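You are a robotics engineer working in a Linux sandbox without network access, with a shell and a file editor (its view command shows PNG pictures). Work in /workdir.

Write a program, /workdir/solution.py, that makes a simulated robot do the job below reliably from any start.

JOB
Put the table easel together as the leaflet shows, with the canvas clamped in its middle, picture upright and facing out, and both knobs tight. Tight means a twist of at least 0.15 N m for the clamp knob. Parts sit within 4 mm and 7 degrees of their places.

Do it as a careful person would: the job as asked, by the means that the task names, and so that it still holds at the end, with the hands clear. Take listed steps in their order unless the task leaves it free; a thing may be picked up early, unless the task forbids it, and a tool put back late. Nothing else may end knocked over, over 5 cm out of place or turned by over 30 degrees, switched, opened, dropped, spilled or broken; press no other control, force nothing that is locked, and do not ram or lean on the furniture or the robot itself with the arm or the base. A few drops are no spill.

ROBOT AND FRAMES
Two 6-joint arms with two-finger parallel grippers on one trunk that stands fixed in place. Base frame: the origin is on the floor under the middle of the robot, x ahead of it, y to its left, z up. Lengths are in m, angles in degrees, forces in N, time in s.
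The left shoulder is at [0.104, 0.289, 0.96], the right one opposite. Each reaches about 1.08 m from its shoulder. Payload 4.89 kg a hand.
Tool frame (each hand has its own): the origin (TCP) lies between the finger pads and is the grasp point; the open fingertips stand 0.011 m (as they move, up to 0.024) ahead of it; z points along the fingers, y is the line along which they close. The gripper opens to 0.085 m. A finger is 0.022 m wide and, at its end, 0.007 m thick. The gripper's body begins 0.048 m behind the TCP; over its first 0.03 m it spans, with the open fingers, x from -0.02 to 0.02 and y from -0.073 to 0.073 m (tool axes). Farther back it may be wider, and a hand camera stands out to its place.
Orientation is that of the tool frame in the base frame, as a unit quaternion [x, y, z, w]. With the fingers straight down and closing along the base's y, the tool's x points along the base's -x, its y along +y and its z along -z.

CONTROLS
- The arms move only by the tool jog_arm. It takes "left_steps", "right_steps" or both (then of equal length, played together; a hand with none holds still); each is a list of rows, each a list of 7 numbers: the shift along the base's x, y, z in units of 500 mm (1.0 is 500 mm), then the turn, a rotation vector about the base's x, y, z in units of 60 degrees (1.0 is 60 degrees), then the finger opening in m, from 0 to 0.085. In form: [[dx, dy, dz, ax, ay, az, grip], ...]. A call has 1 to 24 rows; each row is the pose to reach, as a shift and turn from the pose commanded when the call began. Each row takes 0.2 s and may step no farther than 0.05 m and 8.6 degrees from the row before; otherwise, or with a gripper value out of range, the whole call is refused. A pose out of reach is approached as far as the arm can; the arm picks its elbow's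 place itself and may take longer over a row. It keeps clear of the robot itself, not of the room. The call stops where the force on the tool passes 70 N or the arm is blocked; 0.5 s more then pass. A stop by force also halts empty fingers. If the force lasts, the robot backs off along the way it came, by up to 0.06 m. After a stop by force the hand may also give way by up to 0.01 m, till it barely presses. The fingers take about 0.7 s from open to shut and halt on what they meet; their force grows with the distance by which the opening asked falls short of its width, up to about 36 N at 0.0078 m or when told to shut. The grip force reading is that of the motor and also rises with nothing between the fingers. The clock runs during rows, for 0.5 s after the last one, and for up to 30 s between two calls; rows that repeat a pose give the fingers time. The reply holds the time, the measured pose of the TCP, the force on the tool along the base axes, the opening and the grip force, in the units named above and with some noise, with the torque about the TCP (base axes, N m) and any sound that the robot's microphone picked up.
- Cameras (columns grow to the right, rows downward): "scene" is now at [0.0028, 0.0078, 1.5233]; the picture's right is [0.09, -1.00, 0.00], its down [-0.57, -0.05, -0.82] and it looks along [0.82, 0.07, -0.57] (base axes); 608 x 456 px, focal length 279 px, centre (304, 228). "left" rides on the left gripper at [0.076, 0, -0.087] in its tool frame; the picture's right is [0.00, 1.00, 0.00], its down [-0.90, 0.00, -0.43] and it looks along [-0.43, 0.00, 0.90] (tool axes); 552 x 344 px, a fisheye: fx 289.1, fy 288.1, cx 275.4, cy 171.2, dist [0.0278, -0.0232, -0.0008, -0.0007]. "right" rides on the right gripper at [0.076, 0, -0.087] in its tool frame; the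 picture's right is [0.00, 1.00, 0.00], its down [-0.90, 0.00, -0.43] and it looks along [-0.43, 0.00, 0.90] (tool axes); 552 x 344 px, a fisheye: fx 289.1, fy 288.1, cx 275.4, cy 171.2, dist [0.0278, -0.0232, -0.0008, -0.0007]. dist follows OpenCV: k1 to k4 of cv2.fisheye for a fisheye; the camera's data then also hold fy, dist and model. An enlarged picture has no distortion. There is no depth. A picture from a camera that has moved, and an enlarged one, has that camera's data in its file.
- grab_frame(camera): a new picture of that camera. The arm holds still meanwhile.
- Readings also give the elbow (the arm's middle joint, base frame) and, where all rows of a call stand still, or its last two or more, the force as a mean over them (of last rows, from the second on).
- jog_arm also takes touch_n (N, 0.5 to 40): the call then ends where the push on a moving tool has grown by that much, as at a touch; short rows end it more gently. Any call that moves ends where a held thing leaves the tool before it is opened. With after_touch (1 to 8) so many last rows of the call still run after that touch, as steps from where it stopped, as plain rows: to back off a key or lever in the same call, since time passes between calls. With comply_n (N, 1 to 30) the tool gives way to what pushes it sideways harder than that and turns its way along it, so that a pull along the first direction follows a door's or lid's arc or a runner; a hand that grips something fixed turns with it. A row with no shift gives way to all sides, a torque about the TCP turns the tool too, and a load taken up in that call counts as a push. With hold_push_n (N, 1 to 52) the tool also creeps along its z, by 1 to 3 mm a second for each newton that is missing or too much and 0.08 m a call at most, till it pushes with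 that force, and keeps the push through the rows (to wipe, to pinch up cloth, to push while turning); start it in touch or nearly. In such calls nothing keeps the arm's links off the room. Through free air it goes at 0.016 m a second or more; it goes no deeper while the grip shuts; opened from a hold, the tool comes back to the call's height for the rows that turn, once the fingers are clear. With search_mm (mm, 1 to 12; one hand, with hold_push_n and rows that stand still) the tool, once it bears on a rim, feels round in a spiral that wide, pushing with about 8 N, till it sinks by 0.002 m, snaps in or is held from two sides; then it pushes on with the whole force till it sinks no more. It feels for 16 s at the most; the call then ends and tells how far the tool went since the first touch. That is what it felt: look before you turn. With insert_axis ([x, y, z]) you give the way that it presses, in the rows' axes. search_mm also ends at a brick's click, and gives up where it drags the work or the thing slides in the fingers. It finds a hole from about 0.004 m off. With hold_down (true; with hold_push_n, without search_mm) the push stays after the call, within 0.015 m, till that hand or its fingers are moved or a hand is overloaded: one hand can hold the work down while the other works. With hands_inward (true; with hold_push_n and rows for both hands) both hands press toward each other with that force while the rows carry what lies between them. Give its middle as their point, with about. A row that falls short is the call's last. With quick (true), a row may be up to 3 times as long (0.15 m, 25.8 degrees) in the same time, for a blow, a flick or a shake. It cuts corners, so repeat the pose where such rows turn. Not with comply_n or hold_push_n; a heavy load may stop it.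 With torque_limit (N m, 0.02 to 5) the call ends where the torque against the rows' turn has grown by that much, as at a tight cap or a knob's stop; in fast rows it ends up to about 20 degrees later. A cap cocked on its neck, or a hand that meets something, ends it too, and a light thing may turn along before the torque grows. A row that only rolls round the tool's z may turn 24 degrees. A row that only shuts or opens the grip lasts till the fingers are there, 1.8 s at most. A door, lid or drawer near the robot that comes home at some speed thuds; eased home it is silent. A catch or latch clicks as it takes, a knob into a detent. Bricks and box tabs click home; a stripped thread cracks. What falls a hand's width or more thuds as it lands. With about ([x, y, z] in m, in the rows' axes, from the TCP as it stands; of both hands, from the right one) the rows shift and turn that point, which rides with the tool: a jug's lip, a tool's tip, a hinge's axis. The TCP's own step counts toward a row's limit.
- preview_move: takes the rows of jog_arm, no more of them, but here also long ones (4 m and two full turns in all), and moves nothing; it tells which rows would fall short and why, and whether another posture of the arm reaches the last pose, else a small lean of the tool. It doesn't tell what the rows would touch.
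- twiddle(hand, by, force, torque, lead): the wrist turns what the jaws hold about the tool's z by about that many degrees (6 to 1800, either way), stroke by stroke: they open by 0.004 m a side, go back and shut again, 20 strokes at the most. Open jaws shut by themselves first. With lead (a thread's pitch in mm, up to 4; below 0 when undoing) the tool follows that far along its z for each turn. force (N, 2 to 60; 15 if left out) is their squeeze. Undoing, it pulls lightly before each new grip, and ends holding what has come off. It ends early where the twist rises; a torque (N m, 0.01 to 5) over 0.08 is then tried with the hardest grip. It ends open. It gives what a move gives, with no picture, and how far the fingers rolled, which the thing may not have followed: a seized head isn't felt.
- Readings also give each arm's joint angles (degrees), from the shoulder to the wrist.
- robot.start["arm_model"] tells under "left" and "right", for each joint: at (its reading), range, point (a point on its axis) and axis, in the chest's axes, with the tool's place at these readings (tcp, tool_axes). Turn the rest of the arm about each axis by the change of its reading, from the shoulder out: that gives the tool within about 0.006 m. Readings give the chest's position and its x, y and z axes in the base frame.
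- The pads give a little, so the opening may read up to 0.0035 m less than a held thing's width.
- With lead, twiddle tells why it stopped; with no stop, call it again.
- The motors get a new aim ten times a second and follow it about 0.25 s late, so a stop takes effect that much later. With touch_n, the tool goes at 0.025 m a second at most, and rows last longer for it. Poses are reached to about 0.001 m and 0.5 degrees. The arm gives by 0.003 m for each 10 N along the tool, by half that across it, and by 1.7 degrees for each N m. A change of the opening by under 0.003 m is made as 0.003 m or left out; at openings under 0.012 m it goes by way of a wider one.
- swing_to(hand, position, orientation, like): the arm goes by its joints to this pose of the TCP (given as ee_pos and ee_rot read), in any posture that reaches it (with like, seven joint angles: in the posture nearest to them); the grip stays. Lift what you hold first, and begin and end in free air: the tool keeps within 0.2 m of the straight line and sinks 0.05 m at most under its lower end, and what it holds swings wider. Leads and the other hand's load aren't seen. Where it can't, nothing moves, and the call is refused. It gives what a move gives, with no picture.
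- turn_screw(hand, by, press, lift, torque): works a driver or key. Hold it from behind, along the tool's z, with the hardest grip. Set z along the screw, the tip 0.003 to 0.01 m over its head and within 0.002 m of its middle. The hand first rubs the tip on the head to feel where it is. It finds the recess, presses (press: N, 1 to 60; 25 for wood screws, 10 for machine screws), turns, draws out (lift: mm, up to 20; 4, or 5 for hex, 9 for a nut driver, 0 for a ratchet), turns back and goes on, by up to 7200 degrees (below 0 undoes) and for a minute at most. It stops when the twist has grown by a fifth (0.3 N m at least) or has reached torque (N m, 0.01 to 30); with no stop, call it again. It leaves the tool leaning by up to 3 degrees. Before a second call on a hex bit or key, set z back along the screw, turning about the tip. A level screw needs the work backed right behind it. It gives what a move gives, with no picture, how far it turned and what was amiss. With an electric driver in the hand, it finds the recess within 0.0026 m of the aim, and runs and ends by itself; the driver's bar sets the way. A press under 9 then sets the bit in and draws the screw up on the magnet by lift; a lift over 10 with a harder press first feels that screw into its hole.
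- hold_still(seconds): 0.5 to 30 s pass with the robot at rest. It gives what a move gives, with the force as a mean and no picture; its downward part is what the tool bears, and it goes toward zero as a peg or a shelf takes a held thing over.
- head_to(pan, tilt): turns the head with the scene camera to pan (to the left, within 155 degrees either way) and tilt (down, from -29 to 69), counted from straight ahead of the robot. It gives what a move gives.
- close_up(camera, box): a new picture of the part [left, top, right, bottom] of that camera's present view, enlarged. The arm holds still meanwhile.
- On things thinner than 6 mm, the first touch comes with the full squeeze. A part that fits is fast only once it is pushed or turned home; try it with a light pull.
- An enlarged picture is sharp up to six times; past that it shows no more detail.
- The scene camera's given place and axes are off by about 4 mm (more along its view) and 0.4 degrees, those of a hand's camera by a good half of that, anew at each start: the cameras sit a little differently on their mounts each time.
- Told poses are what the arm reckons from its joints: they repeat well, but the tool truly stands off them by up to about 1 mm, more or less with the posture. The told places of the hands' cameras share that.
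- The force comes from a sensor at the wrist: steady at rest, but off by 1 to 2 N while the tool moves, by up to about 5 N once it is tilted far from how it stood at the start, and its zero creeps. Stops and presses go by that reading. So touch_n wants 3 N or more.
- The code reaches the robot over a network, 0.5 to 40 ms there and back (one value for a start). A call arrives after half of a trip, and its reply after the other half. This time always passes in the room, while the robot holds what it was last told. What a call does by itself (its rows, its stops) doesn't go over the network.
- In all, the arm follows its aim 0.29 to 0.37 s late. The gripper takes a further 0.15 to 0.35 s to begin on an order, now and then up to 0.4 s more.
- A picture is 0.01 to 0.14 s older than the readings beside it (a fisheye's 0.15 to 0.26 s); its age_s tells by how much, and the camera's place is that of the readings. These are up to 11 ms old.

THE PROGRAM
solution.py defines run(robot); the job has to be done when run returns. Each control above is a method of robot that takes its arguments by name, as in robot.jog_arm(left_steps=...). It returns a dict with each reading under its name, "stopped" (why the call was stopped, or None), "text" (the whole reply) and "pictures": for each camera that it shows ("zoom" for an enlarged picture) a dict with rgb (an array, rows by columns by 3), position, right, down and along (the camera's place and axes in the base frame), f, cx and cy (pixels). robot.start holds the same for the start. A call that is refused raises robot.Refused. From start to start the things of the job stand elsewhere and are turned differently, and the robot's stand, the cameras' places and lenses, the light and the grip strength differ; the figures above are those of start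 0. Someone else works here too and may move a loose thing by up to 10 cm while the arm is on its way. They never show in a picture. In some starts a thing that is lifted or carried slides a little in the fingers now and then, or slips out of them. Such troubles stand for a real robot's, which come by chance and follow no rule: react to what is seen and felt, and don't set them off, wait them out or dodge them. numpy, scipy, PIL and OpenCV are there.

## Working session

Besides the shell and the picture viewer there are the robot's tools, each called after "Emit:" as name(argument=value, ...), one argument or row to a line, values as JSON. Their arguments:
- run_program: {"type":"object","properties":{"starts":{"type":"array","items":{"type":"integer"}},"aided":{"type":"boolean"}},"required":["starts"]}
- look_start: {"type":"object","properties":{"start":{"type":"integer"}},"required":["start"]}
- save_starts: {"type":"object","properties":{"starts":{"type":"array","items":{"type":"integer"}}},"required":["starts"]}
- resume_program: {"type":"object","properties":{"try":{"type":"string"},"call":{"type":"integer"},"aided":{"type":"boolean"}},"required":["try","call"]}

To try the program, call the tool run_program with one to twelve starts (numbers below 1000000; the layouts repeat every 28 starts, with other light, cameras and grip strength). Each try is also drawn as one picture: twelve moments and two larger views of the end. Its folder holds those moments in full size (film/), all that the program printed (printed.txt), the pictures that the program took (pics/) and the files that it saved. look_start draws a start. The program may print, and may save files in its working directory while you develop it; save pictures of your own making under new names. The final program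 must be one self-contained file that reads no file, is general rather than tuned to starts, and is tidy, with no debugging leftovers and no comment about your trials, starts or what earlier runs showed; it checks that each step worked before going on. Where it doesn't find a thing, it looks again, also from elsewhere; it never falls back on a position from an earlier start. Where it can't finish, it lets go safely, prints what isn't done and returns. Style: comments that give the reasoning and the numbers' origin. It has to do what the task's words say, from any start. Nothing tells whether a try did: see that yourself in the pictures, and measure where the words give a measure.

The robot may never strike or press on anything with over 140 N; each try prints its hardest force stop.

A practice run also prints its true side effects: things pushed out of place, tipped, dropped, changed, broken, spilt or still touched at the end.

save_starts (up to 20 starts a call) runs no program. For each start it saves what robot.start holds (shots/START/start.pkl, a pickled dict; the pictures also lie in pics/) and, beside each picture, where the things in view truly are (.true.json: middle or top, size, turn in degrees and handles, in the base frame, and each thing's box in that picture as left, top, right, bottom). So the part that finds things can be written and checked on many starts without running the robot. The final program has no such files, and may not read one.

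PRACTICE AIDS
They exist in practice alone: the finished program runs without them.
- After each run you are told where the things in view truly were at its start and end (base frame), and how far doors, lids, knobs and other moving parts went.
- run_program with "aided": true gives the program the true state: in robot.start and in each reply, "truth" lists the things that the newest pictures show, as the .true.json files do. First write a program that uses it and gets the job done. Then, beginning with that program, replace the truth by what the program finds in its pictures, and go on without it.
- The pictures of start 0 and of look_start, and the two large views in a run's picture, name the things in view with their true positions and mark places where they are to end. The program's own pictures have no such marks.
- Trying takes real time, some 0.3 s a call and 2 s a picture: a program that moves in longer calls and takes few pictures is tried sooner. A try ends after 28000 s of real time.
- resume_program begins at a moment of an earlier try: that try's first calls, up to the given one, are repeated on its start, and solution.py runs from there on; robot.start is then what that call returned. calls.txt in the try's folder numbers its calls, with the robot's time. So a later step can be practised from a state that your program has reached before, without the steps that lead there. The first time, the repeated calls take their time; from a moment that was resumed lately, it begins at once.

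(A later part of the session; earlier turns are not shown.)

```bash
cd /workdir/dev; cat s4_vision.py s5_rig.py
```

```text
# ---------------------------------------------------------------------------
# Seeing: the edges of the known shapes are fitted to enlarged pictures
# ---------------------------------------------------------------------------

class Thing:
    """A part in the room. While a hand holds it, grasp is the tool's pose in the part's frame."""

    def __init__(self, kind, place=None):
        self.kind, self.place = kind, place
        self.hand = self.grasp = self.pinch = None
        self.fitted = False

    def middle(self):
        return apply(self.place, self.kind.middle)

    def corners(self):
        return apply(self.place, self.kind.corners)

    def entry(self, starts, ends):
        back = inv(self.place)
        return self.kind.shape.entry(apply(back, starts), apply(back, ends))

    def edges(self, eye):
        points, tangents = self.kind.shape.edges(apply(inv(self.place), eye))
        return apply(self.place, points), tangents @ self.place[:3, :3].T


def camera_pose(picture):
    axes = np.column_stack([picture["right"], picture["down"], picture["along"]])
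    return pose(picture["position"], Rotation.from_matrix(axes).as_matrix())


class View:
    """An enlarged (hence undistorted) picture, and where the robot's own body was in it."""

    def __init__(self, camera, picture, correction, robot_balls):
        self.camera, self.robot_balls = camera, robot_balls
        self.place = camera_pose(picture) @ correction
        self.focal = picture["f"]
        self.centre = np.array([picture["cx"], picture["cy"]]) - 0.5
        self.rgb = np.asarray(picture["rgb"])[..., :3].astype(np.float32)
        # The root makes edges in shade count about as much as edges in the light.
        self.tones = cv2.GaussianBlur(np.sqrt(self.rgb + 8), (0, 0), 0.8)
        self.size = np.array(self.rgb.shape[1::-1])
        step = self.tones[:, 2:] - self.tones[:, :-2]
        self.grain = max(0.03, np.median(np.linalg.norm(step, axis=2)))

    def project(self, points):
        """Pixels and depths of points."""
        local = apply(inv(self.place), points)
        depth = np.maximum(local[..., 2], 1e-4)
        return local[..., :2] / depth[..., None] * self.focal + self.centre, depth

    def shows(self, points, things):
        """Which of the points are in the picture and hidden by neither robot nor things."""
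        pixels, depth = self.project(points)
        shown = (depth > 0.03) & (pixels > 4).all(1) & (pixels < self.size - 5).all(1)
        shown[shown] = in_sight(self.place[:3, 3], points[shown], things, self.robot_balls)
        return shown

    def sample(self, image, pixels):
        pixels = pixels.astype(np.float32)
        return cv2.remap(image, pixels[..., 0], pixels[..., 1], cv2.INTER_LINEAR,
                         borderMode=cv2.BORDER_REPLICATE)


def in_sight(eye, points, things, robot_balls):
    free = ~balls_hide(robot_balls, eye, points)
    for thing in things:
        if free.any():
            free[free] = thing.entry(eye, points[free]) == 1
    return free


class Doubt:
    """How far some things, or the cameras of some views, may be off.

    mm and degrees are standard deviations along and about the axes of `about`
    (for cameras: their own). The fit finds step, in units of these.
    """

    def __init__(self, members, mm, degrees, about=None):
        self.members = members
        self.sigma = np.r_[np.ones(3) * mm * MM, np.ones(3) * np.radians(degrees)]
        self.step = np.zeros(6)
        self.slight = np.max(mm) <= 0.5 and np.max(degrees) <= 0.3      # needs no search
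        self.of_camera = isinstance(members[0], View)
        if about is None and not self.of_camera:
            about = pose(members[0].middle())
        self.about = about

    def motion(self):
        return twist(self.step * self.sigma)

    def narrow(self, mm, degrees):
        """Takes on a smaller size, so that the next fit hands the motion on to other doubts."""
        sigma = np.r_[np.ones(3) * mm * MM, np.ones(3) * np.radians(degrees)]
        self.step, self.sigma = self.step * self.sigma / sigma, sigma

    def advance(self, step):
        before = inv(self.motion())
        self.step = self.step + step
        for member in self.members:
            if self.of_camera:
                member.place = member.place @ before @ self.motion()
            else:
                member.place = self.about @ self.motion() @ before @ inv(self.about) @ member.place

    def effect(self, view, thing, points, slopes):
        """Pixels by which a unit step moves the thing's edge points across their edges."""
        if (view if self.of_camera else thing) not in self.members:
            return np.zeros((len(points), 6))
        about, sign = (view.place, -1) if self.of_camera else (self.about, 1)
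        slopes = slopes @ about[:3, :3]
        return sign * np.hstack([slopes, np.cross(apply(inv(about), points), slopes)]) * self.sigma


class Marks:
    """For the visible edge points of things: the picture's edges that lie across from them."""

    PER_POINT = 4

    def __init__(self, views, things, world, doubts, spread):
        found = [self.of(view, thing, world, doubts, spread) for view in views for thing in things]
        found = [columns for columns in found if columns]
        empty = [np.zeros((0, n)) for n in (6 * len(doubts), self.PER_POINT, self.PER_POINT, 1)]
        self.effect, self.offset, self.weight, self.per_mm = map(np.vstack, zip(empty, *found))

    def of(self, view, thing, world, doubts, spread):
        points, tangents = thing.edges(view.place[:3, 3])
        pixels, depth = view.project(points)
        run = view.project(points + tangents * MM)[0] - pixels
        length = np.linalg.norm(run, axis=1)
        # About one point for each 5 px of edge.
        keep = np.diff(np.cumsum(np.minimum(length / 5, 1)) // 1, prepend=0) > 0
        keep[keep] = view.shows(points[keep], world)
        if not keep.any():
            return None
        points, pixels, depth, run = points[keep], pixels[keep], depth[keep], unit(run[keep])
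        across = run[:, ::-1] * (1, -1)
        slopes = np.column_stack([across * view.focal, -((pixels - view.centre) * across).sum(1)])
        slopes = slopes / depth[:, None] @ view.place[:3, :3].T
        effect = np.hstack([doubt.effect(view, thing, points, slopes) for doubt in doubts]
                           + [np.zeros((len(points), 0))])

        reach = np.clip(spread * np.linalg.norm(effect, axis=1), 0, 60)[:, None] + 5
        offsets = np.arange(-int(reach.max()) - 2, int(reach.max()) + 3.0)
        line = pixels[:, None] + offsets[:, None] * across[:, None]
        tones = sum(view.sample(view.tones, line + aside * run[:, None]) for aside in (-2, 0, 2)) / 3
        change = np.linalg.norm(tones[:, 2:] - tones[:, :-2], axis=2)
        before, at, after = change[:, :-2], change[:, 1:-1], change[:, 2:]
        # Peaks of the change, placed between pixels by a parabola. The faint halo
        # that sharpening leaves beside a strong edge is no edge of its own.
        offset = offsets[2:-2] + 0.5 * (before - after) / np.minimum(before - 2 * at + after, -1e-6)
        nearby = cv2.dilate(at, np.ones((1, 7), np.uint8))
        peak = (at >= before) & (at > after) & (at > 0.3 * nearby) & (np.abs(offsets[2:-2]) <= reach)
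        weight = np.where(peak, at ** 2 / (at ** 2 + (3 * view.grain) ** 2), 0)
        best = np.argsort(-weight * np.sqrt(at) / (1 + (offset / reach) ** 2), 1)[:, :self.PER_POINT]
        return (effect, np.take_along_axis(offset, best, 1), np.take_along_axis(weight, best, 1),
                (view.focal * MM / depth)[:, None])

    def nearness(self, moves, blur):
        """How well each edge point, moved by so many pixels, meets each of its marks."""
        return self.weight * np.exp(-0.5 * ((self.offset - moves[..., None]) / blur) ** 2)

    def refine(self, step, so_far, blur):
        """One round of least squares on the nearest marks, held back by the doubts' sizes."""
        near = self.nearness(self.effect @ step, blur)
        target = np.take_along_axis(self.offset, near.argmax(1)[:, None], 1)[:, 0]
        # Neighbouring points share their errors, so each counts as if it were 1.5 px unsure.
        weighted = self.effect * near.max(1)[:, None] / 1.5 ** 2
        return np.linalg.solve(weighted.T @ self.effect + np.eye(len(step)),
                               weighted.T @ target - so_far)

    def search(self, so_far):
        """The step that fits best among many that are drawn within the doubt."""
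        blur = max(2.0, 0.2 * np.median(np.linalg.norm(self.effect, axis=1)))
        random = np.random.default_rng(0)
        steps = random.normal(size=(1200, len(so_far))) * random.uniform(0.2, 1.5, (1200, 1))
        some = slice(None, None, 1 + len(self.effect) // 300)
        misses = self.offset[some] - (steps @ self.effect[some].T)[..., None]
        scores = (self.weight[some] / (1 + (misses / blur) ** 2)).max(2).sum(1)
        results = []
        for step in [0 * so_far, *steps[np.argsort(-scores)[:12]]]:
            for width in np.geomspace(1.5 * blur, 1.2, 8):
                step = self.refine(step, so_far, width)
            score = self.nearness(self.effect @ step, 1.2).max(1).sum()
            results.append((score - 0.5 * ((step + so_far) ** 2).sum(), step))
        return max(results, key=lambda result: result[0])[1]


def fit(views, things, world, doubts):
    """Moves the doubts' members until the things' edges lie on the pictures' edges.

    The doubts are first searched one by one, in their order, then refined together.
    A camera is searched on the things whose own search isn't still to come.
    """
    loose = [thing for doubt in doubts if not doubt.of_camera and not doubt.slight
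             for thing in doubt.members]
    for doubt in doubts:
        if doubt.slight:
            continue
        if doubt.of_camera:
            marks = Marks(doubt.members, [t for t in things if t not in loose], world, [doubt], 3)
        else:
            marks = Marks(views, doubt.members, world, [doubt], 3)
            loose = [thing for thing in loose if thing not in doubt.members]
        if len(marks.effect) >= 10:
            doubt.advance(marks.search(doubt.step))
    refine(views, things, world, doubts)


def refine(views, things, world, doubts):
    for blurs in ((4, 3, 2.5, 2), (2, 1.5, 1.2, 1, 1)):
        marks = Marks(views, things, world, doubts, 0.3)
        so_far = np.concatenate([doubt.step for doubt in doubts])
        step = 0 * so_far
        for blur in blurs:
            step = marks.refine(step, so_far, blur)
        for doubt, part in zip(doubts, step.reshape(-1, 6)):
            doubt.advance(part)


def support(views, things, world):
    """The share of the things' visible edge points that the pictures bear out, and their number."""
    marks = Marks(views, things, world, [], 0)
    near = marks.nearness(np.zeros(len(marks.offset)), np.maximum(1.2, 0.4 * marks.per_mm))
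    return (near.max(1).mean() if len(near) else 0.0), len(near)


# ---------------------------------------------------------------------------
# The robot: moving clear of everything, and taking pictures
# ---------------------------------------------------------------------------

class Setback(Exception):
    """A step went wrong; it can be tried afresh."""


class Short(Setback):
    """An arm didn't get where it was to go, and has met nothing."""


class Lost(Setback):
    """A part is no longer in the fingers."""


def in_order(costs, most):
    """Indices of the lowest finite costs."""
    return [i for i in np.argsort(costs)[:most] if np.isfinite(costs[i])]


class Rig:
    """The robot and what it knows of the things around it."""

    def __init__(self, robot):
        self.robot, self.reading = robot, robot.start
        self.lenses = robot.start["pictures"]
        self.aim = {hand: self.tool(hand) for hand in SIDE}
        self.opening = {hand: WIDE_OPEN for hand in SIDE}
        self.mount = {hand: inv(self.tool(hand)) @ camera_pose(self.lenses[hand]) for hand in SIDE}
        self.head = camera_pose(self.lenses["scene"])
        self.correction = {camera: np.eye(4) for camera in self.lenses}
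        self.board, self.room, self.things = Thing(BOARD), Thing(ROOM), []
        self.random = np.random.default_rng(0)

    # -- readings --

    def tool(self, hand):
        axes = Rotation.from_quat(self.reading[hand + "_ee_rot"]).as_matrix()
        return pose(self.reading[hand + "_ee_pos"], axes)

    def joints(self, hand):
        return np.delete(self.reading[hand + "_joint angles"], 2)   # the third doesn't move

    def width(self, hand):
        return min(WIDE_OPEN, max(0, round(self.reading[hand + "_grip_width"], 3)))

    def force(self, hand):
        return np.array(self.reading[hand + "_force"])

    def held(self, hand):
        return next((thing for thing in self.things if thing.hand == hand), None)

    def seen(self):
        """All things whose place is known."""
        self.room.place = self.board.place
        return [thing for thing in [self.board, self.room, *self.things] if thing.place is not None]

    # -- what is in the way --

    def solids(self, but=()):
        astray = any(thing.place is None for thing in self.things)
        return Solids([(UNKNOWN, self.board.place)] * astray
                      + [(thing.kind.shape, thing.place) for thing in self.seen()
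                         if not thing.hand and thing not in but])

    def body(self, hand, q=None, opening=None, load=True):
        """Balls round an arm with its hand and load, as it stands or at the joint angles q."""
        tool, links = arm_at(hand, self.joints(hand) if q is None else q)
        tool = self.tool(hand) if q is None else tool
        balls = [links, placed_balls(tool, hand_balls(opening or self.width(hand)))]
        thing = self.held(hand)
        if thing and load:
            balls.append(placed_balls(tool @ inv(thing.grasp.tool), thing.kind.balls))
        return np.vstack(balls)

    def room_for(self, hand):
        """A function that tells how much room the arm has at given joint angles."""
        solids, other = self.solids(), self.body(OTHER[hand])

        def room(q):
            balls = self.body(hand, q)
            return min(solids.clearance(balls), ball_clearance(balls, other))
        return room

    # -- moving --

    def play(self, hand, poses, **options):
        """Sends tool poses as rows. Returns why the robot stopped, if it did."""
        for first in range(0, len(poses), 24):
            start, rows = self.aim[hand], poses[first:first + 24]
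            steps = [[*((T - start)[:3, 3] / 0.5).tolist(), *(rotation_between(start, T) / 60).tolist(),
                      float(self.opening[hand])] for T in rows]
            self.aim[hand] = rows[-1]
            self.note(hand, self.robot.jog_arm(**{hand + "_steps": steps}, **options))
            if self.reading["stopped"]:
                break
        return self.reading["stopped"]

    def note(self, hand, reading):
        self.reading = reading
        if reading["stopped"]:
            self.aim[hand] = self.tool(hand)
        for thing in self.things:
            if thing.hand:
                thing.place = self.tool(thing.hand) @ inv(thing.grasp.tool)
                # The pads give by up to 3.5 mm; fingers that close farther are empty.
                if self.width(thing.hand) < thing.grasp.pinch.width - 9 * MM:
                    thing.hand = None
                    raise Lost(thing)

    def line(self, hand, goal, pace=20, rest=2, **options):
        """Moves straight from the last aim, by so many mm a row, then rests for some rows."""
        distance, degrees = gap(self.aim[hand], goal)
        count = max(1, int(np.ceil(max(distance / (pace * MM), degrees / min(7, max(1, pace / 2))))))
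        poses = [between(self.aim[hand], goal, (k + 1) / count) for k in range(count)]
        return self.play(hand, poses + [goal] * rest, **options)

    def glide(self, hand, goal, pace=20, **options):
        """A straight move that ends in free air, where the reading is the best aim to go on from."""
        stopped = self.line(hand, goal, pace, **options)
        self.aim[hand] = self.tool(hand)
        return stopped

    def set_fingers(self, hand, opening):
        self.opening[hand] = min(opening, WIDE_OPEN)
        self.play(hand, [self.aim[hand]])

    def travel(self, hand, goal):
        """Goes to a pose along a way on which arm and load keep clear of everything."""
        start, end = self.joints(hand), solve_arm(hand, goal)
        if np.isnan(end).any():
            raise Short(f"the {hand} arm can't reach a pose")
        way = self.plan(hand, start, end)
        pace = 30 if self.held(hand) else 42
        for a, b in zip(way, way[1:]):
            fine = [arm_at(hand, q)[0] for q in np.linspace(a, b, 9)]
            distance, degrees = np.max([gap(A, B) for A, B in zip(fine, fine[1:])], axis=0) * 8
            count = int(max(distance / (pace * MM), degrees / 7, np.abs(b - a).max() / 8)) + 1
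            poses = [arm_at(hand, q)[0] for q in np.linspace(a, b, count + 1)[1:]]
            if b is end:
                poses[-1:] = [goal] * 3
            if self.play(hand, poses):
                raise Setback(f"the {hand} arm was stopped on its way")
        self.aim[hand] = self.tool(hand)
        if gap(self.tool(hand), goal)[0] > 5 * MM:
            raise Short(f"the {hand} arm fell short")

    def plan(self, hand, start, end):
        """Joint angles to pass through: straight if that is free, else by random stations."""
        room = self.room_for(hand)
        sweep = np.array([1, 1, 0.65, 0.35, 0.3, 0.2]) * np.radians(1)  # m a degree, at the most
        tight = [(q, min(room(q), 20 * MM) - 2 * MM) for q in (start, end)]

        def free(a, b):
            # 20 mm of room is wanted, since the arm cuts corners; near an end, what that end has.
            length, gone = np.abs(b - a) @ sweep + 1e-9, 0
            while gone < length:
                q = a + (b - a) * gone / length
                wanted = min(20 * MM, *(has + 0.08 * np.abs(q - at) @ sweep for at, has in tight))
                spare = room(q) - wanted
                if spare < 0:
                    return False
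                gone += spare + 8 * MM
            return True

        def tightened(way):
            """Draws each station toward the line between its neighbours, as far as is free."""
            for k, share in itertools.product(range(1, len(way) - 1), (0.9, 0.6, 0.4, 0.3, 0.2)):
                before, station, after = way[k - 1:k + 2]
                line = np.linspace(before, after, 11)
                nearest = line[(np.abs(line - station) @ sweep).argmin()]
                station = station + share * (nearest - station)
                if free(before, station) and free(station, after):
                    way[k] = station
            return way

        def stations():
            """First those that lead straight out of either end, then more and more remote ones."""
            for far, q in itertools.product((0.04, 0.08, 0.14), (start, end)):
                tool = arm_at(hand, q)[0]
                for way in (-tool[:3, 2], Z, -X, unit(Z - tool[:3, 2] - X)):
                    yield solve_arm(hand, moved(tool, way * far))
            for spread in np.linspace(5, 80, 700):
                off = self.random.normal(size=6) * spread * (0.6, 0.7, 1, 1.3, 1, 1.3)
                share = np.clip(self.random.uniform(-0.3, 1.3), 0, 1)
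                yield np.clip(start + (end - start) * share + off, JOINT_LOW, JOINT_HIGH)

        if free(start, end):
            return [start, end]
        trees = [[start]], [[end]]
        for station in stations():
            if np.isnan(station).any() or room(station) < 21 * MM:
                continue
            joined = []
            for tree in trees:
                near = sorted(tree, key=lambda way: np.abs(way[-1] - station) @ sweep + 0.1 * len(way))
                joined.append(next((way for way in near[:3] if free(way[-1], station)), None))
                if joined[-1]:
                    tree.append(joined[-1] + [station])
            if all(joined):
                return tightened(joined[0] + [station] + joined[1][::-1])
        raise Short(f"no free way for the {hand} arm")

    def park(self, hand):
        """Fingers down, beside the robot and out of the head camera's view of the board."""
        self.travel(hand, frame((0.47, SIDE[hand] * 0.5, 1.08), -Z, Y))

    # -- looking --

    def camera_place(self, camera):
        return self.head if camera == "scene" else self.tool(camera) @ self.mount[camera]

    def snap(self, camera, points):
        """An enlarged picture of the part of the camera's view that holds these points."""
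        lens = self.lenses[camera]
        local = apply(inv(self.camera_place(camera)), points)
        aside = np.hypot(local[:, 0], local[:, 1]) + 1e-9
        off_axis = np.minimum(np.arctan2(aside, local[:, 2]), 1.0)
        radius = off_axis if lens.get("model") == "fisheye" else np.tan(off_axis)
        pixels = local[:, :2] * (lens["f"] * radius / aside)[:, None] + (lens["cx"], lens["cy"])
        size = np.array(lens["rgb"].shape[1::-1])
        half = np.maximum(np.ptp(pixels, axis=0) / 2 + 4, size / 12)    # six times at the most
        middle = np.clip((pixels.min(0) + pixels.max(0)) / 2, size / 12, size - size / 12)
        box = np.r_[np.maximum(middle - half, 0), np.minimum(middle + half, size)]
        reply = self.robot.close_up(camera=camera, box=[int(edge) for edge in box])
        balls = np.vstack([self.body(hand, load=False) for hand in SIDE])
        balls[:, 3] += 2 * MM
        return View(camera, reply["pictures"]["zoom"], self.correction[camera], balls)

    def watch(self, hand, points, direction, distances=(0.18, 0.22, 0.27, 0.33), roll=None, avoid=None):
        """Puts a hand's camera where it sees the points, looking about along direction."""
        count, middle = 4000, np.mean(points, axis=0)
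        along = unit(unit(direction) + self.random.normal(size=(count, 3))
                     * self.random.uniform(0, 0.6, (count, 1)))
        right = unit(np.cross(along, self.random.normal(size=(count, 3))))
        distance = self.random.choice(distances, count)
        cameras = np.tile(np.eye(4), (count, 1, 1))
        cameras[:, :3] = np.stack([right, np.cross(along, right), along,
                                   middle - along * distance[:, None]], -1)
        # The points are to show 8 degrees over the picture's middle, clear of the fingers.
        tools = cameras @ turn(X, -8) @ inv(self.mount[hand])
        q = solve_arm(hand, tools)
        costs = (strain(q) + 12 * (1 - along @ unit(direction)) + 3 * distance
                 + np.abs(np.nan_to_num(q) - self.joints(hand)).sum(1) / 600)
        if roll is not None:
            costs += 2 * (1 - right @ unit(roll))
        room, other = self.room_for(hand), self.body(OTHER[hand], load=False)
        choices = []
        for i in in_order(costs, count):
            if room(q[i]) > 20 * MM and (avoid is None
                                         or ball_clearance(self.body(hand, q[i]), avoid) > 20 * MM):
                shown = in_sight(cameras[i, :3, 3], points, self.seen(), other).mean()
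                choices.append((costs[i] - 6 * shown, i))
                if len(choices) == 25:
                    break
        for _, i in sorted(choices)[:3]:
            with contextlib.suppress(Short):
                return self.travel(hand, tools[i])
        raise Setback(f"no place for the {hand} camera")


def cube(middle, mm):
    """The corners of a cube that reaches so far each way from middle."""
    return middle + np.array(list(itertools.product((-mm, mm), repeat=3))) * MM
```

```bash
cd /workdir/dev; cat s6_survey.py s6x_find.py
```

```text
# ---------------------------------------------------------------------------
# Finding the board and calibrating the cameras on it
# ---------------------------------------------------------------------------

def plan_view(view, centre, half_size, height, cell):
    """The picture laid on a level plane: colours on a grid of cells, rows along x."""
    xs, ys = (np.arange(-half, half, cell) + middle for half, middle in zip(half_size, centre))
    grid = np.stack([*np.meshgrid(xs, ys, indexing="ij"), np.full((len(xs), len(ys)), height)], -1)
    pixels, _ = view.project(grid)
    inside = ((pixels > 0) & (pixels < view.size - 1)).all(-1)
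    return grid, view.sample(view.rgb, pixels), inside


def guess_board(view):
    """The board's pose, roughly, from the pattern of beech-coloured parts on it."""
    cell = 4 * MM
    grid, colours, inside = plan_view(view, (0.85, 0.2), (0.5, 0.8), BOARD_HEIGHT + 0.018, cell)
    warmth = np.where(inside, np.log((colours[..., 0] + 8) / (colours[..., 2] + 8)), 0)
    spots = np.mgrid[-0.2:0.2:cell, -0.45:0.45:cell].transpose(1, 2, 0)
    wood = Solids([(BOARD.shape, shift())] + [(kind.shape, at) for kind, at in PRESENTED
                                              if kind is not CANVAS])
    flat = np.column_stack([spots.reshape(-1, 2), np.tile((0.01, 0), (spots[..., 0].size, 1))])
    pattern = (wood.distances(flat) < 0).reshape(spots.shape[:2]).astype(np.float32)
    matches = []
    for yaw in np.arange(-30, 30.1, 2):
        spin = cv2.getRotationMatrix2D((pattern.shape[1] / 2, pattern.shape[0] / 2), yaw, 1)
        scores = cv2.matchTemplate(warmth.astype(np.float32),
                                   cv2.warpAffine(pattern, spin, pattern.shape[::-1]),
                                   cv2.TM_CCOEFF_NORMED)
        row, column = np.unravel_index(scores.argmax(), scores.shape)
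        matches.append((scores.max(), yaw, *(grid[row, column, :2] - spots[0, 0])))
    _, yaw, x, y = max(matches)
    return pose((x, y, BOARD_HEIGHT)) @ turn(Z, yaw)


def find_board(rig):
    """Sets the board and the parts in its holders, as the head camera sees them."""
    parts = [Thing(kind) for kind, _ in PRESENTED]
    fixed = [rig.board, *parts]
    table = np.array(list(itertools.product((0.6, 1.1), (-0.3, 0.65), (BOARD_HEIGHT,))))
    for pan, tilt in ((10, 42), (-10, 35), (30, 50)):
        rig.reading = rig.robot.head_to(pan=pan, tilt=tilt)
        rig.reading = rig.robot.hold_still(seconds=0.5)
        rig.head = camera_pose(rig.robot.grab_frame(camera="scene")["pictures"]["scene"])
        view = rig.snap("scene", table)
        rig.board.place = guess_board(view)
        for part, (_, at) in zip(parts, PRESENTED):
            part.place = rig.board.place @ at
        fit([view], fixed, fixed, [Doubt(fixed, (8, 8, 4), (0.3, 0.3, 1.5), rig.board.place)])
        if support([view], parts[:1], fixed)[0] > 0.4:
            rig.things = parts
            return
    raise Setback("the parts board wasn't found")


def calibrate(rig):
    """Finds how each camera really sits, and with that the true places of board and parts.

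    A camera's offset turns with the hand while the board stays, so views from
    several sides and rolls tell the two apart.
    """
    board = rig.board
    # Spot (mm on the board), direction of view, the picture's right, and reach of the picture.
    shots = {"left": [((-30, 290, 10), (0.5, 0, -1), Y, 95), ((-20, 130, 20), (0.4, -0.8, -1), X, 95),
                      ((0, 0, 30), (1, -0.3, -0.7), -Z, 95), ((0, 30, 30), (0.5, -0.3, -1), Y, 95)],
             "right": [((0, -20, 30), (0.7, 1, -1), -X, 95), ((-10, -20, 30), (1, 0.4, -0.7), Y, 95),
                       ((-40, -280, 0), (0.1, 0, -1), -Y, 160), ((50, -260, 30), (1, 0, -0.8), Z, 120),
                       ((190, -270, 0), (0.1, 0.6, -1), None, 140)]}
    views = {}
    for hand, wanted in shots.items():
        views[hand] = []
        for spot, direction, roll, reach in wanted:
            spot = apply(board.place, np.array(spot) * MM)
            patch = spot + cube(0 * spot, reach) * (1, 1, 0.2)
            rig.watch(hand, cube(spot + 0.01 * Z, 5), direction, np.array((0.18, 0.21)) + reach * MM, roll)
            views[hand].append(rig.snap(hand, patch))
        rig.park(hand)
    views["scene"] = [rig.snap("scene", apply(board.place, (0.03, y, 0) + cube(0 * Z, 1) * (220, 170, 20)))
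                      for y in (-0.28, 0, 0.28)]
    return settle_cameras(rig, sum(views.values(), []))


def settle_cameras(rig, views):
    """Fits each view alone, then shares its offset out between the board and its camera."""
    fixed = rig.seen()
    alone = {}
    for view in views:
        start = view.place
        for mm in (6, 12):
            view.place, doubt = start, Doubt([view], mm, 0.4)
            fit([view], fixed, fixed, [doubt])
            if support([view], fixed, fixed)[0] > 0.6:
                doubt.narrow(0.5, 0.04)
                alone[view] = doubt
                break
    by_camera = {camera: [view for view in alone if view.camera == camera] for camera in rig.lenses}
    if min(map(len, by_camera.values())) < 2:
        raise Setback("the pictures don't agree with the board")
    mounts = {camera: Doubt(own, *((5, 0.5) if camera == "scene" else (3, 0.3)))
              for camera, own in by_camera.items()}
    doubts = [Doubt(fixed, (8, 8, 6), (0.3, 0.3, 0.7), rig.board.place), *mounts.values(),
              *alone.values()]
    for _ in range(2):
        refine(list(alone), fixed, fixed, doubts)
    for camera, doubt in mounts.items():
        rig.correction[camera] = rig.correction[camera] @ doubt.motion()
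    return list(alone)


# ---------------------------------------------------------------------------
# Finding a part that may lie anywhere on the table, on any side. Knobs and cup
# mirror their surroundings, so this too goes by edges and not by colour.
# ---------------------------------------------------------------------------

SIDES = Rotation.random(150, random_state=0).apply(Z)       # directions to see a part from
CELL = 3 * MM


@functools.lru_cache(maxsize=None)
def outlines(kind):
    """For each of the SIDES, 40 visible edge points, spread over the part, and their tangents."""
    size, result = kind.size, []
    for eye in kind.middle + 0.5 * SIDES:
        points, tangents = kind.shape.edges(eye)
        shown = kind.shape.entry(eye, points) == 1
        points, tangents = points[shown], tangents[shown]
        features = np.hstack([points / np.sqrt(size * size.max()), 0.2 * np.abs(tangents)])
        apart, chosen = np.full(len(points), np.inf), [0]
        while len(chosen) < 40:
            apart = np.minimum(apart, ((features - features[chosen[-1]]) ** 2).sum(1))
            chosen.append(apart.argmax())
        result.append((points[chosen], tangents[chosen]))
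    return np.array(result, np.float32)


class Clues:
    """The edges in a view that no known thing accounts for."""

    def __init__(self, view, world):
        self.view, eye = view, view.place[:3, 3]
        dx, dy = (cv2.Sobel(view.tones, cv2.CV_32F, *order, scale=0.25) for order in ((1, 0), (0, 1)))
        xx, yy, xy = (dx * dx).sum(2), (dy * dy).sum(2), (dx * dy).sum(2)
        across, change = 0.5 * np.arctan2(2 * xy, xx - yy), np.sqrt(xx + yy)
        # Less its own surroundings, the change no longer shows the soft edges of shadows.
        sharp = np.clip(100 * (change - cv2.blur(change, (7, 7))) / (view.grain + 0.04), 0, 3e4)
        edges = cv2.Canny(np.int16(sharp * np.cos(across)), np.int16(sharp * np.sin(across)),
                          60, 150, L2gradient=True)
        for thing in world:
            points = thing.edges(eye)[0]
            for pixel in view.project(points[view.shows(points, world)])[0]:
                cv2.circle(edges, np.int32(pixel + 0.5), 2, 0, -1)
        self.edges = edges
        # For eight directions of edge: how many pixels it is to the nearest one.
        self.distance = np.array([
            cv2.distanceTransform(np.uint8((edges == 0) | (np.abs(np.cos(across - along)) > 0.42)),
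                                  cv2.DIST_L2, 3) for along in np.arange(8) * np.pi / 8])
        # How deep the view is clear, for every fourth pixel.
        pixels = np.mgrid[:view.size[1]:4, :view.size[0]:4][::-1].transpose(1, 2, 0) + 2
        rays = np.dstack([(pixels - view.centre) / view.focal, np.ones(pixels.shape[:2])])
        rays = rays.reshape(-1, 3) @ view.place[:3, :3].T
        depth = 2 * np.min([thing.entry(eye, eye + 2 * rays) for thing in world], axis=0)
        depth[balls_hide(view.robot_balls, eye, eye + rays * depth[:, None])] = 0
        self.depth = depth.reshape(pixels.shape[:2])

    def pixels(self, local):
        """Columns and rows of points in the camera's frame, and whether they are in sight."""
        depth = np.maximum(local[..., 2], 0.01)
        columns, rows = (np.int32(local[..., k] / depth * self.view.focal + self.view.centre[k] + 0.5)
                         for k in (0, 1))
        inside = (columns > 0) & (rows > 0) & (columns < self.view.size[0]) & (rows < self.view.size[1])
        columns, rows = columns * inside, rows * inside
        return columns, rows, inside & (depth < self.depth[rows // 4, columns // 4] + 0.008)

    def busyness(self, spots, radius):
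        """How many edges there are round these spots, from 0 to 1; NaN where they are hidden."""
        local = apply(inv(self.view.place), spots)
        columns, rows, shown = self.pixels(local)
        if not shown.any():
            return np.full(len(spots), np.nan)
        width = 1 + int(2 * radius * self.view.focal / np.median(local[shown, 2]))
        density = cv2.blur(np.float32(self.edges > 0), (width, width)) * width / 3
        return np.where(shown, np.minimum(density[rows, columns], 1), np.nan)

    def match(self, kind, places, blur):
        """For each place: how many of the outline's points meet an edge, and how many show."""
        into = np.float32(inv(self.view.place) @ places)
        toward = -((into[:, :3, 3] + into[:, :3, :3] @ kind.middle)[:, None] @ into[:, :3, :3])[:, 0]
        turned = outlines(kind)[(toward @ SIDES.T).argmax(1)] @ into[:, None, :3, :3].swapaxes(2, 3)
        local, run = turned[:, 0] + into[:, None, :3, 3], turned[:, 1]
        columns, rows, shown = self.pixels(local)
        run = run[..., :2] * local[..., 2:] - local[..., :2] * run[..., 2:]
        direction = np.int32(np.arctan2(run[..., 1], run[..., 0]) * 8 / np.pi + 8.5) % 8
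        miss = self.distance[direction, rows, columns] * local[..., 2] / self.view.focal
        return (shown / (1 + (miss / blur) ** 2)).sum(1), shown.sum(1)


class Ground:
    """The heights of the table and of what is known to lie on it, in the board's frame."""

    def __init__(self, board, world):
        xs, ys = (np.arange(low * MM, high * MM, CELL) for low, high in AREA)
        self.board, self.corner = board, np.array([xs[0], ys[0]])
        self.spots = np.array(list(itertools.product(xs, ys, (0,))))
        tops, bottoms = (apply(board, self.spots + z * Z) for z in (0.07, -0.03))
        share = np.ones(len(tops))
        for thing in world:
            low, high = thing.corners().min(0) - CELL, thing.corners().max(0) + CELL
            over = ((tops > low) & (tops < high))[:, :2].all(1)
            share[over] = np.minimum(share[over], thing.entry(tops[over], bottoms[over]))
        heights = np.float32(0.07 - 0.1 * np.maximum(share, 0)).reshape(len(xs), len(ys))
        self.heights = cv2.erode(heights, np.ones((2, 2), np.uint8))
        self.spots[:, 2] = self.heights.ravel()

    def lay(self, kind, spots, spins):
        """The places of parts that are so turned and let down with their middles over the spots."""
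        axes = spins.as_matrix()
        points = kind.shape.points[::1 + len(kind.shape.points) // 80] - kind.middle
        points = np.float32(points) @ np.float32(axes).swapaxes(1, 2)
        cells = np.int32((points[..., :2] + (spots - self.corner)[:, None]) / CELL + 1)
        cells = np.clip(cells, 0, np.array(self.heights.shape) - 1)
        heights = (self.heights[cells[..., 0], cells[..., 1]] - points[..., 2]).max(1)
        places = np.tile(np.eye(4), (len(spots), 1, 1))
        places[:, :3, :3] = axes
        places[:, :3, 3] = np.column_stack([spots, heights]) - axes @ kind.middle
        return self.board @ places


def likely_places(kind, clues, ground, random):
    """Scatters the part where there are edges to account for, and improves the best throws."""
    size = kind.size
    spots = apply(ground.board, ground.spots + size.min() / 2 * Z)
    busy = np.array([clue.busyness(spots, 0.65 * np.median(size)) for clue in clues])
    odds = (np.nansum(busy, axis=0) / (np.isfinite(busy).sum(0) + 0.3)) ** 4 + 1e-9
    count = 8000 if kind.round else 32000
    spots = ground.spots[random.choice(len(spots), count, p=odds / odds.sum()), :2]
    # A part lies on a broad side sooner than on a narrow one, and mostly level.
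    sides = Rotation.from_euler("xy", [(0, 90), (90, 0), (0, 0), (0, -90), (-90, 0), (180, 0)], True)
    odds = np.tile(size ** -2.0, 2)
    tilts = random.normal(size=(count, 3)) * random.choice((0, 0.1, 0.35), (count, 1))
    spins = (Rotation.from_rotvec(random.uniform(0, 2 * np.pi, (count, 1)) * Z)
             * Rotation.from_rotvec(tilts) * sides[random.choice(6, count, p=odds / odds.sum())])

    def scores(spots, spins, blur):
        result = []
        for first in range(0, len(spots), 4000):
            places = ground.lay(kind, spots[first:first + 4000], spins[first:first + 4000])
            met, shown = np.sum([clue.match(kind, places, blur) for clue in clues], axis=0)
            result.append((met - 0.2 * shown) / np.sqrt(shown + 40))
        return np.concatenate(result)

    best = np.argsort(-scores(spots, spins, 4 * MM))
    for blur, kept in zip(np.geomspace(4 * MM, 0.8 * MM, 12), np.geomspace(300, 30, 12).astype(int)):
        tries = 3000 // kept
        parents = np.repeat(best[:kept], tries)
        steps = random.normal(size=(len(parents), 5)) * random.uniform(0, 2 * blur, (len(parents), 1))
        steps[::tries] = 0
        spots = spots[parents] + steps[:, :2]
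        spins = spins[parents] * Rotation.from_rotvec(
            steps[:, 2:] * 2 / np.sqrt(size @ size - size ** 2))
        family = scores(spots, spins, blur).reshape(kept, tries)
        best = (family.argmax(1) + np.arange(kept) * tries)[np.argsort(-family.max(1))]
    return ground.lay(kind, spots[best], spins[best])


def flips(kind):
    """The half turns that leave a part's outline much the same but change the part."""
    axes = (X,) if len(kind.twins) > 1 else (X, Y, Z)
    return [pose(kind.middle) @ turn(axis, 180) @ pose(-kind.middle) for axis in axes]


def best_fit(views, part, world, places, mm):
    """Fits the part from each of these places and keeps the best. Returns its support."""
    reach, results = np.linalg.norm(part.kind.size) / 2, []
    for place in places:
        part.place = place
        fit(views, [part], world, [Doubt([part], mm, min(8, np.degrees(mm * MM / reach)))])
        share, count = support(views, [part], world)
        results.append((share * count / (count + 10), part.place))
    share, part.place = max(results, key=lambda result: result[0])
    return share


def find(rig, part, views):
    """Looks for the part in the views and sets its place. False if it isn't there."""
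    part.place = None
    kind, world = part.kind, rig.seen()
    clues = [Clues(view, world) for view in views]
    places = []
    for place in likely_places(kind, clues, Ground(rig.board.place, world), rig.random):
        if all(np.abs(apply(place, kind.middle) - apply(other, kind.middle)).max() > 6 * MM
               or angle(place[:3, 2], other[:3, 2]) > 20 for other in places):
            places.append(place)
    best_fit(views, part, [*world, part], places[:3], 2)
    share = best_fit(views, part, [*world, part], [part.place @ flip for flip in (shift(), *flips(kind))], 2)
    met, shown = np.sum([clue.match(kind, part.place[None], MM) for clue in clues], axis=0)
    rig.last = share, met[0] / max(1, shown[0]), shown[0]
    if share < 0.5 or met[0] < 0.35 * shown[0] + 3:
        part.place = None
    return part.place is not None
```

```bash
cd /workdir/dev; cat s7_handle.py
```

```text
# ---------------------------------------------------------------------------
# Taking parts up and passing them from hand to hand
#
# The easel is too far away for a hand to come at it from above, so the flat
# parts must be held from the front, by faces on which they lie. The hands pass
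# each part on until one has it in a grasp that suits its place.
# ---------------------------------------------------------------------------

PLAY = 14 * MM          # how much wider than a part the fingers open round it
STANDOFFS = (0, 0.012, 0.025, 0.04, 0.06)      # places on a hand's straight way in, m from the grasp
LIFT = 0.035            # frees any part from its holder
# Where a part is out of reach square on: degrees by which the hand may be turned and tipped.
# A standing canvas can tip by 9 degrees in its rack; a lying part can turn on the table.
SKEWS = {True: ([(0, 0)], [(0, -4), (0, 4)], [(0, -7), (0, 7)]),
         False: ([(0, 0)], [(-10, 0), (10, 0)], [(-20, 0), (20, 0)])}


class Grasp:
    """A pinch, and the tool's pose in the part's frame.

    With askew, the hand is put at that pose instead, wider open, and the closing
    fingers turn the part into the grasp.
    """

    def __init__(self, pinch, tool, cost=0.0, askew=None):
        self.pinch, self.tool, self.cost = pinch, tool, cost
        self.entry = tool if askew is None else askew
        self.opening = round(min(WIDE_OPEN, pinch.width + (PLAY if askew is None else 3 * PLAY)), 3)

    def balls(self, standoffs=(0,), opening=None):
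        """The open hand, in the part's frame."""
        return np.vstack([placed_balls(self.entry @ pose(-standoff * Z),
                                       hand_balls(opening or self.opening))
                          for standoff in standoffs])

    def turned(self, twin):
        """The same grasp on a part that is turned into itself."""
        return Grasp(self.pinch, twin @ self.tool, self.cost)


def grasp_at(pinch, spot, approach, closing, bite, cost=0.0):
    """The grasp whose fingertips reach bite mm past spot (mm), coming along approach."""
    tool = frame(np.array(spot) * MM, approach, closing)
    return Grasp(pinch, tool @ pose((bite * MM - fingertip(pinch.width)) * Z), cost)


@functools.lru_cache(maxsize=None)
def all_grasps(kind):
    """Grasps all over a kind of part, the surest first."""
    grasps, reach = [], np.linalg.norm(kind.corners - kind.middle, axis=1).max()
    for pinch in kind.pinches:
        tip, half = fingertip(pinch.width), pinch.size / 2
        face = np.array(list(itertools.product(np.arange(-half[0] + MM, half[0], 2 * MM), (0,),
                                               np.arange(-half[1] + MM, half[1], 2 * MM))))
        inset = np.maximum(half - 7 * MM, 0)
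        spots = [np.linspace(-h, h, 1 + 2 * round(h / (15 * MM))) if h > 7.5 * MM else (0,)
                 for h in inset]
        centre = apply(inv(pinch.at), kind.middle)
        for x, z, lean, bite in itertools.product(*spots, range(0, 360, 15), (4, 8, 13)):
            tool = pose((x, 0, z)) @ turn(Y, lean) @ pose((bite * MM - tip) * Z)
            local = apply(inv(tool), face)
            touched = face[(np.abs(local[:, 0]) < 11 * MM) & (local[:, 2] < tip)
                           & (local[:, 2] > tip - 36 * MM)]
            # A wide patch of contact near the part's middle holds it best against turning.
            patch = np.linalg.norm(touched - touched.mean(0), axis=1).mean()
            lever = np.hypot(*(touched.mean(0) - centre)[::2])
            depth = tip - apply(inv(tool), touched.mean(0))[2]
            cost = (0.2 * reach + 0.5 * lever) / (4 * patch) + 4 * MM / depth
            for roll in (0, 180):
                grasp = Grasp(pinch, pinch.at @ tool @ turn(Z, roll), cost)
                shut = grasp.balls(opening=round(pinch.width, 4) + 4 * MM)
                if kind.solids.clearance(shut) > 1.5 * MM:
                    grasps.append(grasp)
    return sorted(grasps, key=lambda grasp: grasp.cost)


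def side_by_side(one, other, room):
    """Whether two hands can hold a part at once, and each come from free air and go there."""
    if angle(one.tool[:3, 2], other.tool[:3, 2]) < 55:
        return False
    return all(ball_clearance(staying.balls(), going.balls([standoff])) > room + 4 * standoff ** 2
               for standoff in STANDOFFS for staying, going in ((one, other), (other, one)))


def meeting(rig, part, grasps, count=6000):
    """Where to hold a part for both hands to have it by these grasps, or None.

    That is low over the front of the board, so that a part that slips stays on the table.
    """
    places = np.tile(np.eye(4), (count, 1, 1))
    places[:, :3, :3] = Rotation.random(count, random_state=rig.random).as_matrix()
    spots = rig.random.uniform((-0.11, -0.3, 0.09), (-0.02, 0.05, 0.22), (count, 3))
    places[:, :3, 3] = apply(rig.board.place, spots) - places[:, :3, :3] @ part.kind.middle
    joints = {hand: solve_arm(hand, places @ grasp.tool) for hand, grasp in grasps.items()}
    costs = 10 * spots[:, 2] + (1 - places[:, 2, 2])
    for hand, grasp in grasps.items():
        costs += strain(joints[hand]) + strain(solve_arm(hand, places @ grasp.tool @ shift(z=-70)))
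    solids = rig.solids(but=[part])
    for i in in_order(costs, 150):
        links = [arm_at(hand, joints[hand][i])[1] for hand in grasps]
        hands = [placed_balls(places[i], grasp.balls(STANDOFFS[::4])) for grasp in grasps.values()]
        if (solids.clearance(np.vstack([*links, *hands, placed_balls(places[i], part.kind.balls)]))
                > 25 * MM and ball_clearance(links[0], np.vstack([links[1], hands[1]])) > 25 * MM
                and ball_clearance(links[1], hands[0]) > 25 * MM):
            return places[i]
    return None


def relay(rig, part, hand, grasp, wanted, count):
    """So many passes, each a (grasp, place), that bring a held part into a wanted grasp; or None."""
    taker, tries = OTHER[hand], 0
    if not wanted[taker if count % 2 else hand]:
        return None
    room = min(6 * MM, 0.1 * part.kind.size.max())
    for option in wanted[taker] if count == 1 else all_grasps(part.kind)[:2500]:
        if not side_by_side(grasp, option, room):
            continue
        later = [] if count == 1 else relay(rig, part, taker, option, wanted, count - 1)
        if later is not None:
            place = meeting(rig, part, {hand: grasp, taker: option})
            if place is not None:
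                return [(option, place), *later]
        tries += 1
        if tries > (10 if count == 1 else 150):
            break
    return None


def way_in(part, hand, grasp, solids):
    """Room that the hand has at a grasp on a lying part, and the direction to come in from."""
    tool = part.place @ grasp.entry
    for way in (unit(Z - share * tool[:3, 2]) for share in (0, 1, 100)):
        tools = [moved(tool, way * standoff) for standoff in STANDOFFS]
        joints = solve_arm(hand, np.array([*tools, moved(tool, LIFT * Z)]))
        if np.isnan(joints).any():
            continue
        coming = np.vstack([placed_balls(T, hand_balls(grasp.opening)) for T in tools])
        room = solids.clearance(np.vstack([coming, placed_balls(tool, hand_balls(grasp.pinch.width))]))
        if (room > 1.5 * MM and solids.clearance(arm_at(hand, joints[0])[1]) > 3 * MM
                and part.kind.solids.clearance(placed_balls(inv(part.place), coming)) > 1.5 * MM):
            return room, way
    return None


def pick_options(rig, part, hand, grasps, skew, most):
    """The best of these grasps that the hand can take where the part lies: (cost, grasp, way).

    skew: by how many degrees the hand is turned about the vertical and tipped toward a pad,
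    round the spot under the fingertips.
    """
    if not grasps:
        return []
    tools = part.place @ np.array([grasp.tool for grasp in grasps])
    pivots = tools[:, :3, 3] + 0.015 * tools[:, :3, 2]
    pivots[:, 2] = part.corners()[:, 2].min()
    spins = Rotation.from_rotvec(skew[0] * Z + skew[1] * np.cross(Z, tools[:, :3, 1]), degrees=True)
    tools[:, :3, :3] = spins.as_matrix() @ tools[:, :3, :3]
    tools[:, :3, 3] = pivots + spins.apply(tools[:, :3, 3] - pivots)
    costs = strain(solve_arm(hand, tools)) + [grasp.cost for grasp in grasps] + 0.5 * tools[:, 2, 2]
    # No finger can get under a part, and no hand can come up from below.
    costs[(np.abs(tools[:, 2, 1]) > 0.6) | (tools[:, 2, 2] > 0.05)] = np.inf
    solids, options = rig.solids(but=[part]), []
    for i in in_order(costs, 2500):
        grasp = Grasp(grasps[i].pinch, grasps[i].tool,
                      askew=inv(part.place) @ tools[i] if any(skew) else None)
        if solids.clearance(placed_balls(part.place, grasp.balls())) > 1.5 * MM:
            found = way_in(part, hand, grasp, solids)
            if found:
                options.append((costs[i] + max(0, 1 - found[0] / (4 * MM)), grasp, found[1]))
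                if len(options) == most:
                    break
    return sorted(options, key=lambda option: option[0])


def choose_pick(rig, part, wanted):
    """Grasp, way in and hand for taking the part up, and the fewest passes that are to follow."""
    standing = np.ptp(part.corners()[:, 2]) > 0.1
    for skews in SKEWS[standing]:
        direct = [(*option, hand) for hand in SIDE for skew in skews
                  for option in pick_options(rig, part, hand, wanted[hand], skew, 5)]
        if direct:
            return *min(direct, key=lambda option: option[0])[1:], []
        options = {hand: sorted((option for skew in skews for option in
                                 pick_options(rig, part, hand, all_grasps(part.kind), skew, 40)),
                                key=lambda option: option[0]) for hand in SIDE}
        for count, hand in itertools.product((1, 2, 3), SIDE):
            for _, grasp, way in options[hand][:40 if count == 1 else 4]:
                passes = relay(rig, part, hand, Grasp(grasp.pinch, grasp.tool), wanted, count)
                if passes:
                    return grasp, way, hand, passes
    raise Setback(f"no grasp for the {part.kind.name}")


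def take(rig, hand, part, grasp):
    """Shuts the fingers on the part and checks by their opening that they have it."""
    rig.set_fingers(hand, 0)
    if not -4.5 * MM < rig.width(hand) - grasp.pinch.width < 6 * MM:
        rig.set_fingers(hand, grasp.opening)
        return False
    # The pads square the part up and centre it; only its place along them is as it was seen.
    error = inv(grasp.entry) @ inv(part.place) @ rig.tool(hand)
    slide = pose(error[:3, 3] * (1, 0, 1)) @ turn(Y, rotation_between(np.eye(4), error)[1])
    part.hand, part.grasp = hand, Grasp(grasp.pinch, grasp.tool @ slide)
    return True


def see_lying(rig, hand, part, near, mm):
    """Fits a part that lies on the table to a picture from the hand. False if it isn't there."""
    corners = part.corners()
    view = rig.snap(hand, np.clip(np.vstack([corners + 0.012, corners - 0.012]),
                                  near - 0.11, near + 0.11))
    before = part.place
    reach = np.linalg.norm(part.kind.corners - part.kind.middle, axis=1).max()
    fit([view], [part], rig.seen(), [Doubt([part], (mm, mm, 0.7), (0.5, 0.5, mm * MM / reach * 40))])
    share, count = support([view], [part], rig.seen())
    if share < 0.45 or count < 20:
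        part.place = before
        return False
    return True


def pick_up(rig, part, wanted):
    grasp, way, hand, passes = choose_pick(rig, part, wanted)
    above = moved(part.place @ grasp.entry, way * STANDOFFS[-1])
    make_way(rig, hand, above)
    rig.set_fingers(hand, grasp.opening)
    rig.travel(hand, above)
    if not see_lying(rig, hand, part, (part.place @ grasp.entry)[:3, 3], 3):
        raise Lost(part)
    rig.glide(hand, moved(part.place @ grasp.entry, way * STANDOFFS[2]))
    if rig.glide(hand, part.place @ grasp.entry, 3, touch_n=5) or not take(rig, hand, part, grasp):
        rig.glide(hand, moved(rig.tool(hand), way * STANDOFFS[-1]))
        raise Lost(part)
    rig.glide(hand, moved(rig.tool(hand), LIFT * Z), 5)
    return passes


def make_way(rig, hand, tool):
    """Parks the other arm if it stands near where this one is or is to go."""
    both = np.vstack([rig.body(hand), rig.body(hand, solve_arm(hand, tool))])
    if ball_clearance(both, rig.body(OTHER[hand])) < 0.06:
        rig.park(OTHER[hand])


def held_doubt(rig, part, mm, degrees):
    """A held part can slide along the pads and turn between them, and hardly otherwise."""
    pads = rig.tool(part.hand) @ pose((fingertip(part.grasp.pinch.width) - 10 * MM) * Z)
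    return Doubt([part], (mm, 0.7, mm), (0.7, degrees, 0.7), pads)


def see_held(rig, part, views, mates=(), doubts=()):
    """Fits a held part, and the things that it is to meet, to the views."""
    things, world = [part, *mates], rig.seen()
    start = [(member, member.place) for member in things + views]
    results = []
    for mm, degrees in ((2, 2), (7, 9)):
        for member, place in start:
            member.place = place
        for doubt in doubts:
            doubt.step = np.zeros(6)
        fit(views, things, world, [*doubts[:1], held_doubt(rig, part, mm, degrees), *doubts[1:]])
        results.append((support(views, [part], world)[0], [member.place for member, _ in start]))
        if results[-1][0] > 0.7:
            break
    share, places = max(results, key=lambda result: result[0])
    for (member, _), place in zip(start, places):
        member.place = place
    part.grasp = Grasp(part.grasp.pinch, inv(part.place) @ rig.tool(part.hand))
    return share


def hand_over(rig, part, grasp, place):
    giver, taker = part.hand, OTHER[part.hand]
    make_way(rig, giver, place @ part.grasp.tool)
    rig.travel(giver, place @ part.grasp.tool)
    rig.set_fingers(taker, grasp.opening)
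    rig.travel(taker, part.place @ grasp.tool @ pose(-STANDOFFS[-1] * Z))
    views = [rig.snap(hand, np.vstack([part.corners(), cube(part.middle(), 25)]))
             for hand in (taker, giver)]
    see_held(rig, part, views, doubts=[Doubt(views[1:], 0.5, 0.1)])
    rig.glide(taker, part.place @ grasp.tool @ pose(-STANDOFFS[-1] * Z), rest=0)
    given = part.grasp
    if rig.glide(taker, part.place @ grasp.tool, 3, touch_n=5) or not take(rig, taker, part, grasp):
        rig.glide(taker, rig.tool(taker) @ pose(-STANDOFFS[-1] * Z))
        raise Setback(f"the {taker} hand didn't get the {part.kind.name}")
    rig.set_fingers(giver, given.opening)
    rig.glide(giver, rig.aim[giver] @ pose(-STANDOFFS[-1] * Z), 10)


def suits(grasp, wanted):
    """Whether a grasp is near enough to one of those wanted."""
    gaps = (gap(grasp.tool, other.tool) for other in wanted)
    return any(distance < 6 * MM and degrees < 9 for distance, degrees in gaps)


def fetch(rig, part, wanted):
    """Brings the part into one of the grasps that are wanted for either hand."""
    passes = [] if part.hand else pick_up(rig, part, wanted)
    for _ in range(6):
        if suits(part.grasp, wanted[part.hand]):
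            return
        if not (passes and side_by_side(part.grasp, passes[0][0], MM)):
            plans = (relay(rig, part, part.hand, part.grasp, wanted, count) for count in (1, 2, 3))
            passes = next(filter(None, plans), None)
        if passes:
            hand_over(rig, part, *passes.pop(0))
    raise Setback(f"the {part.kind.name} can't be brought into a useful grasp")
```

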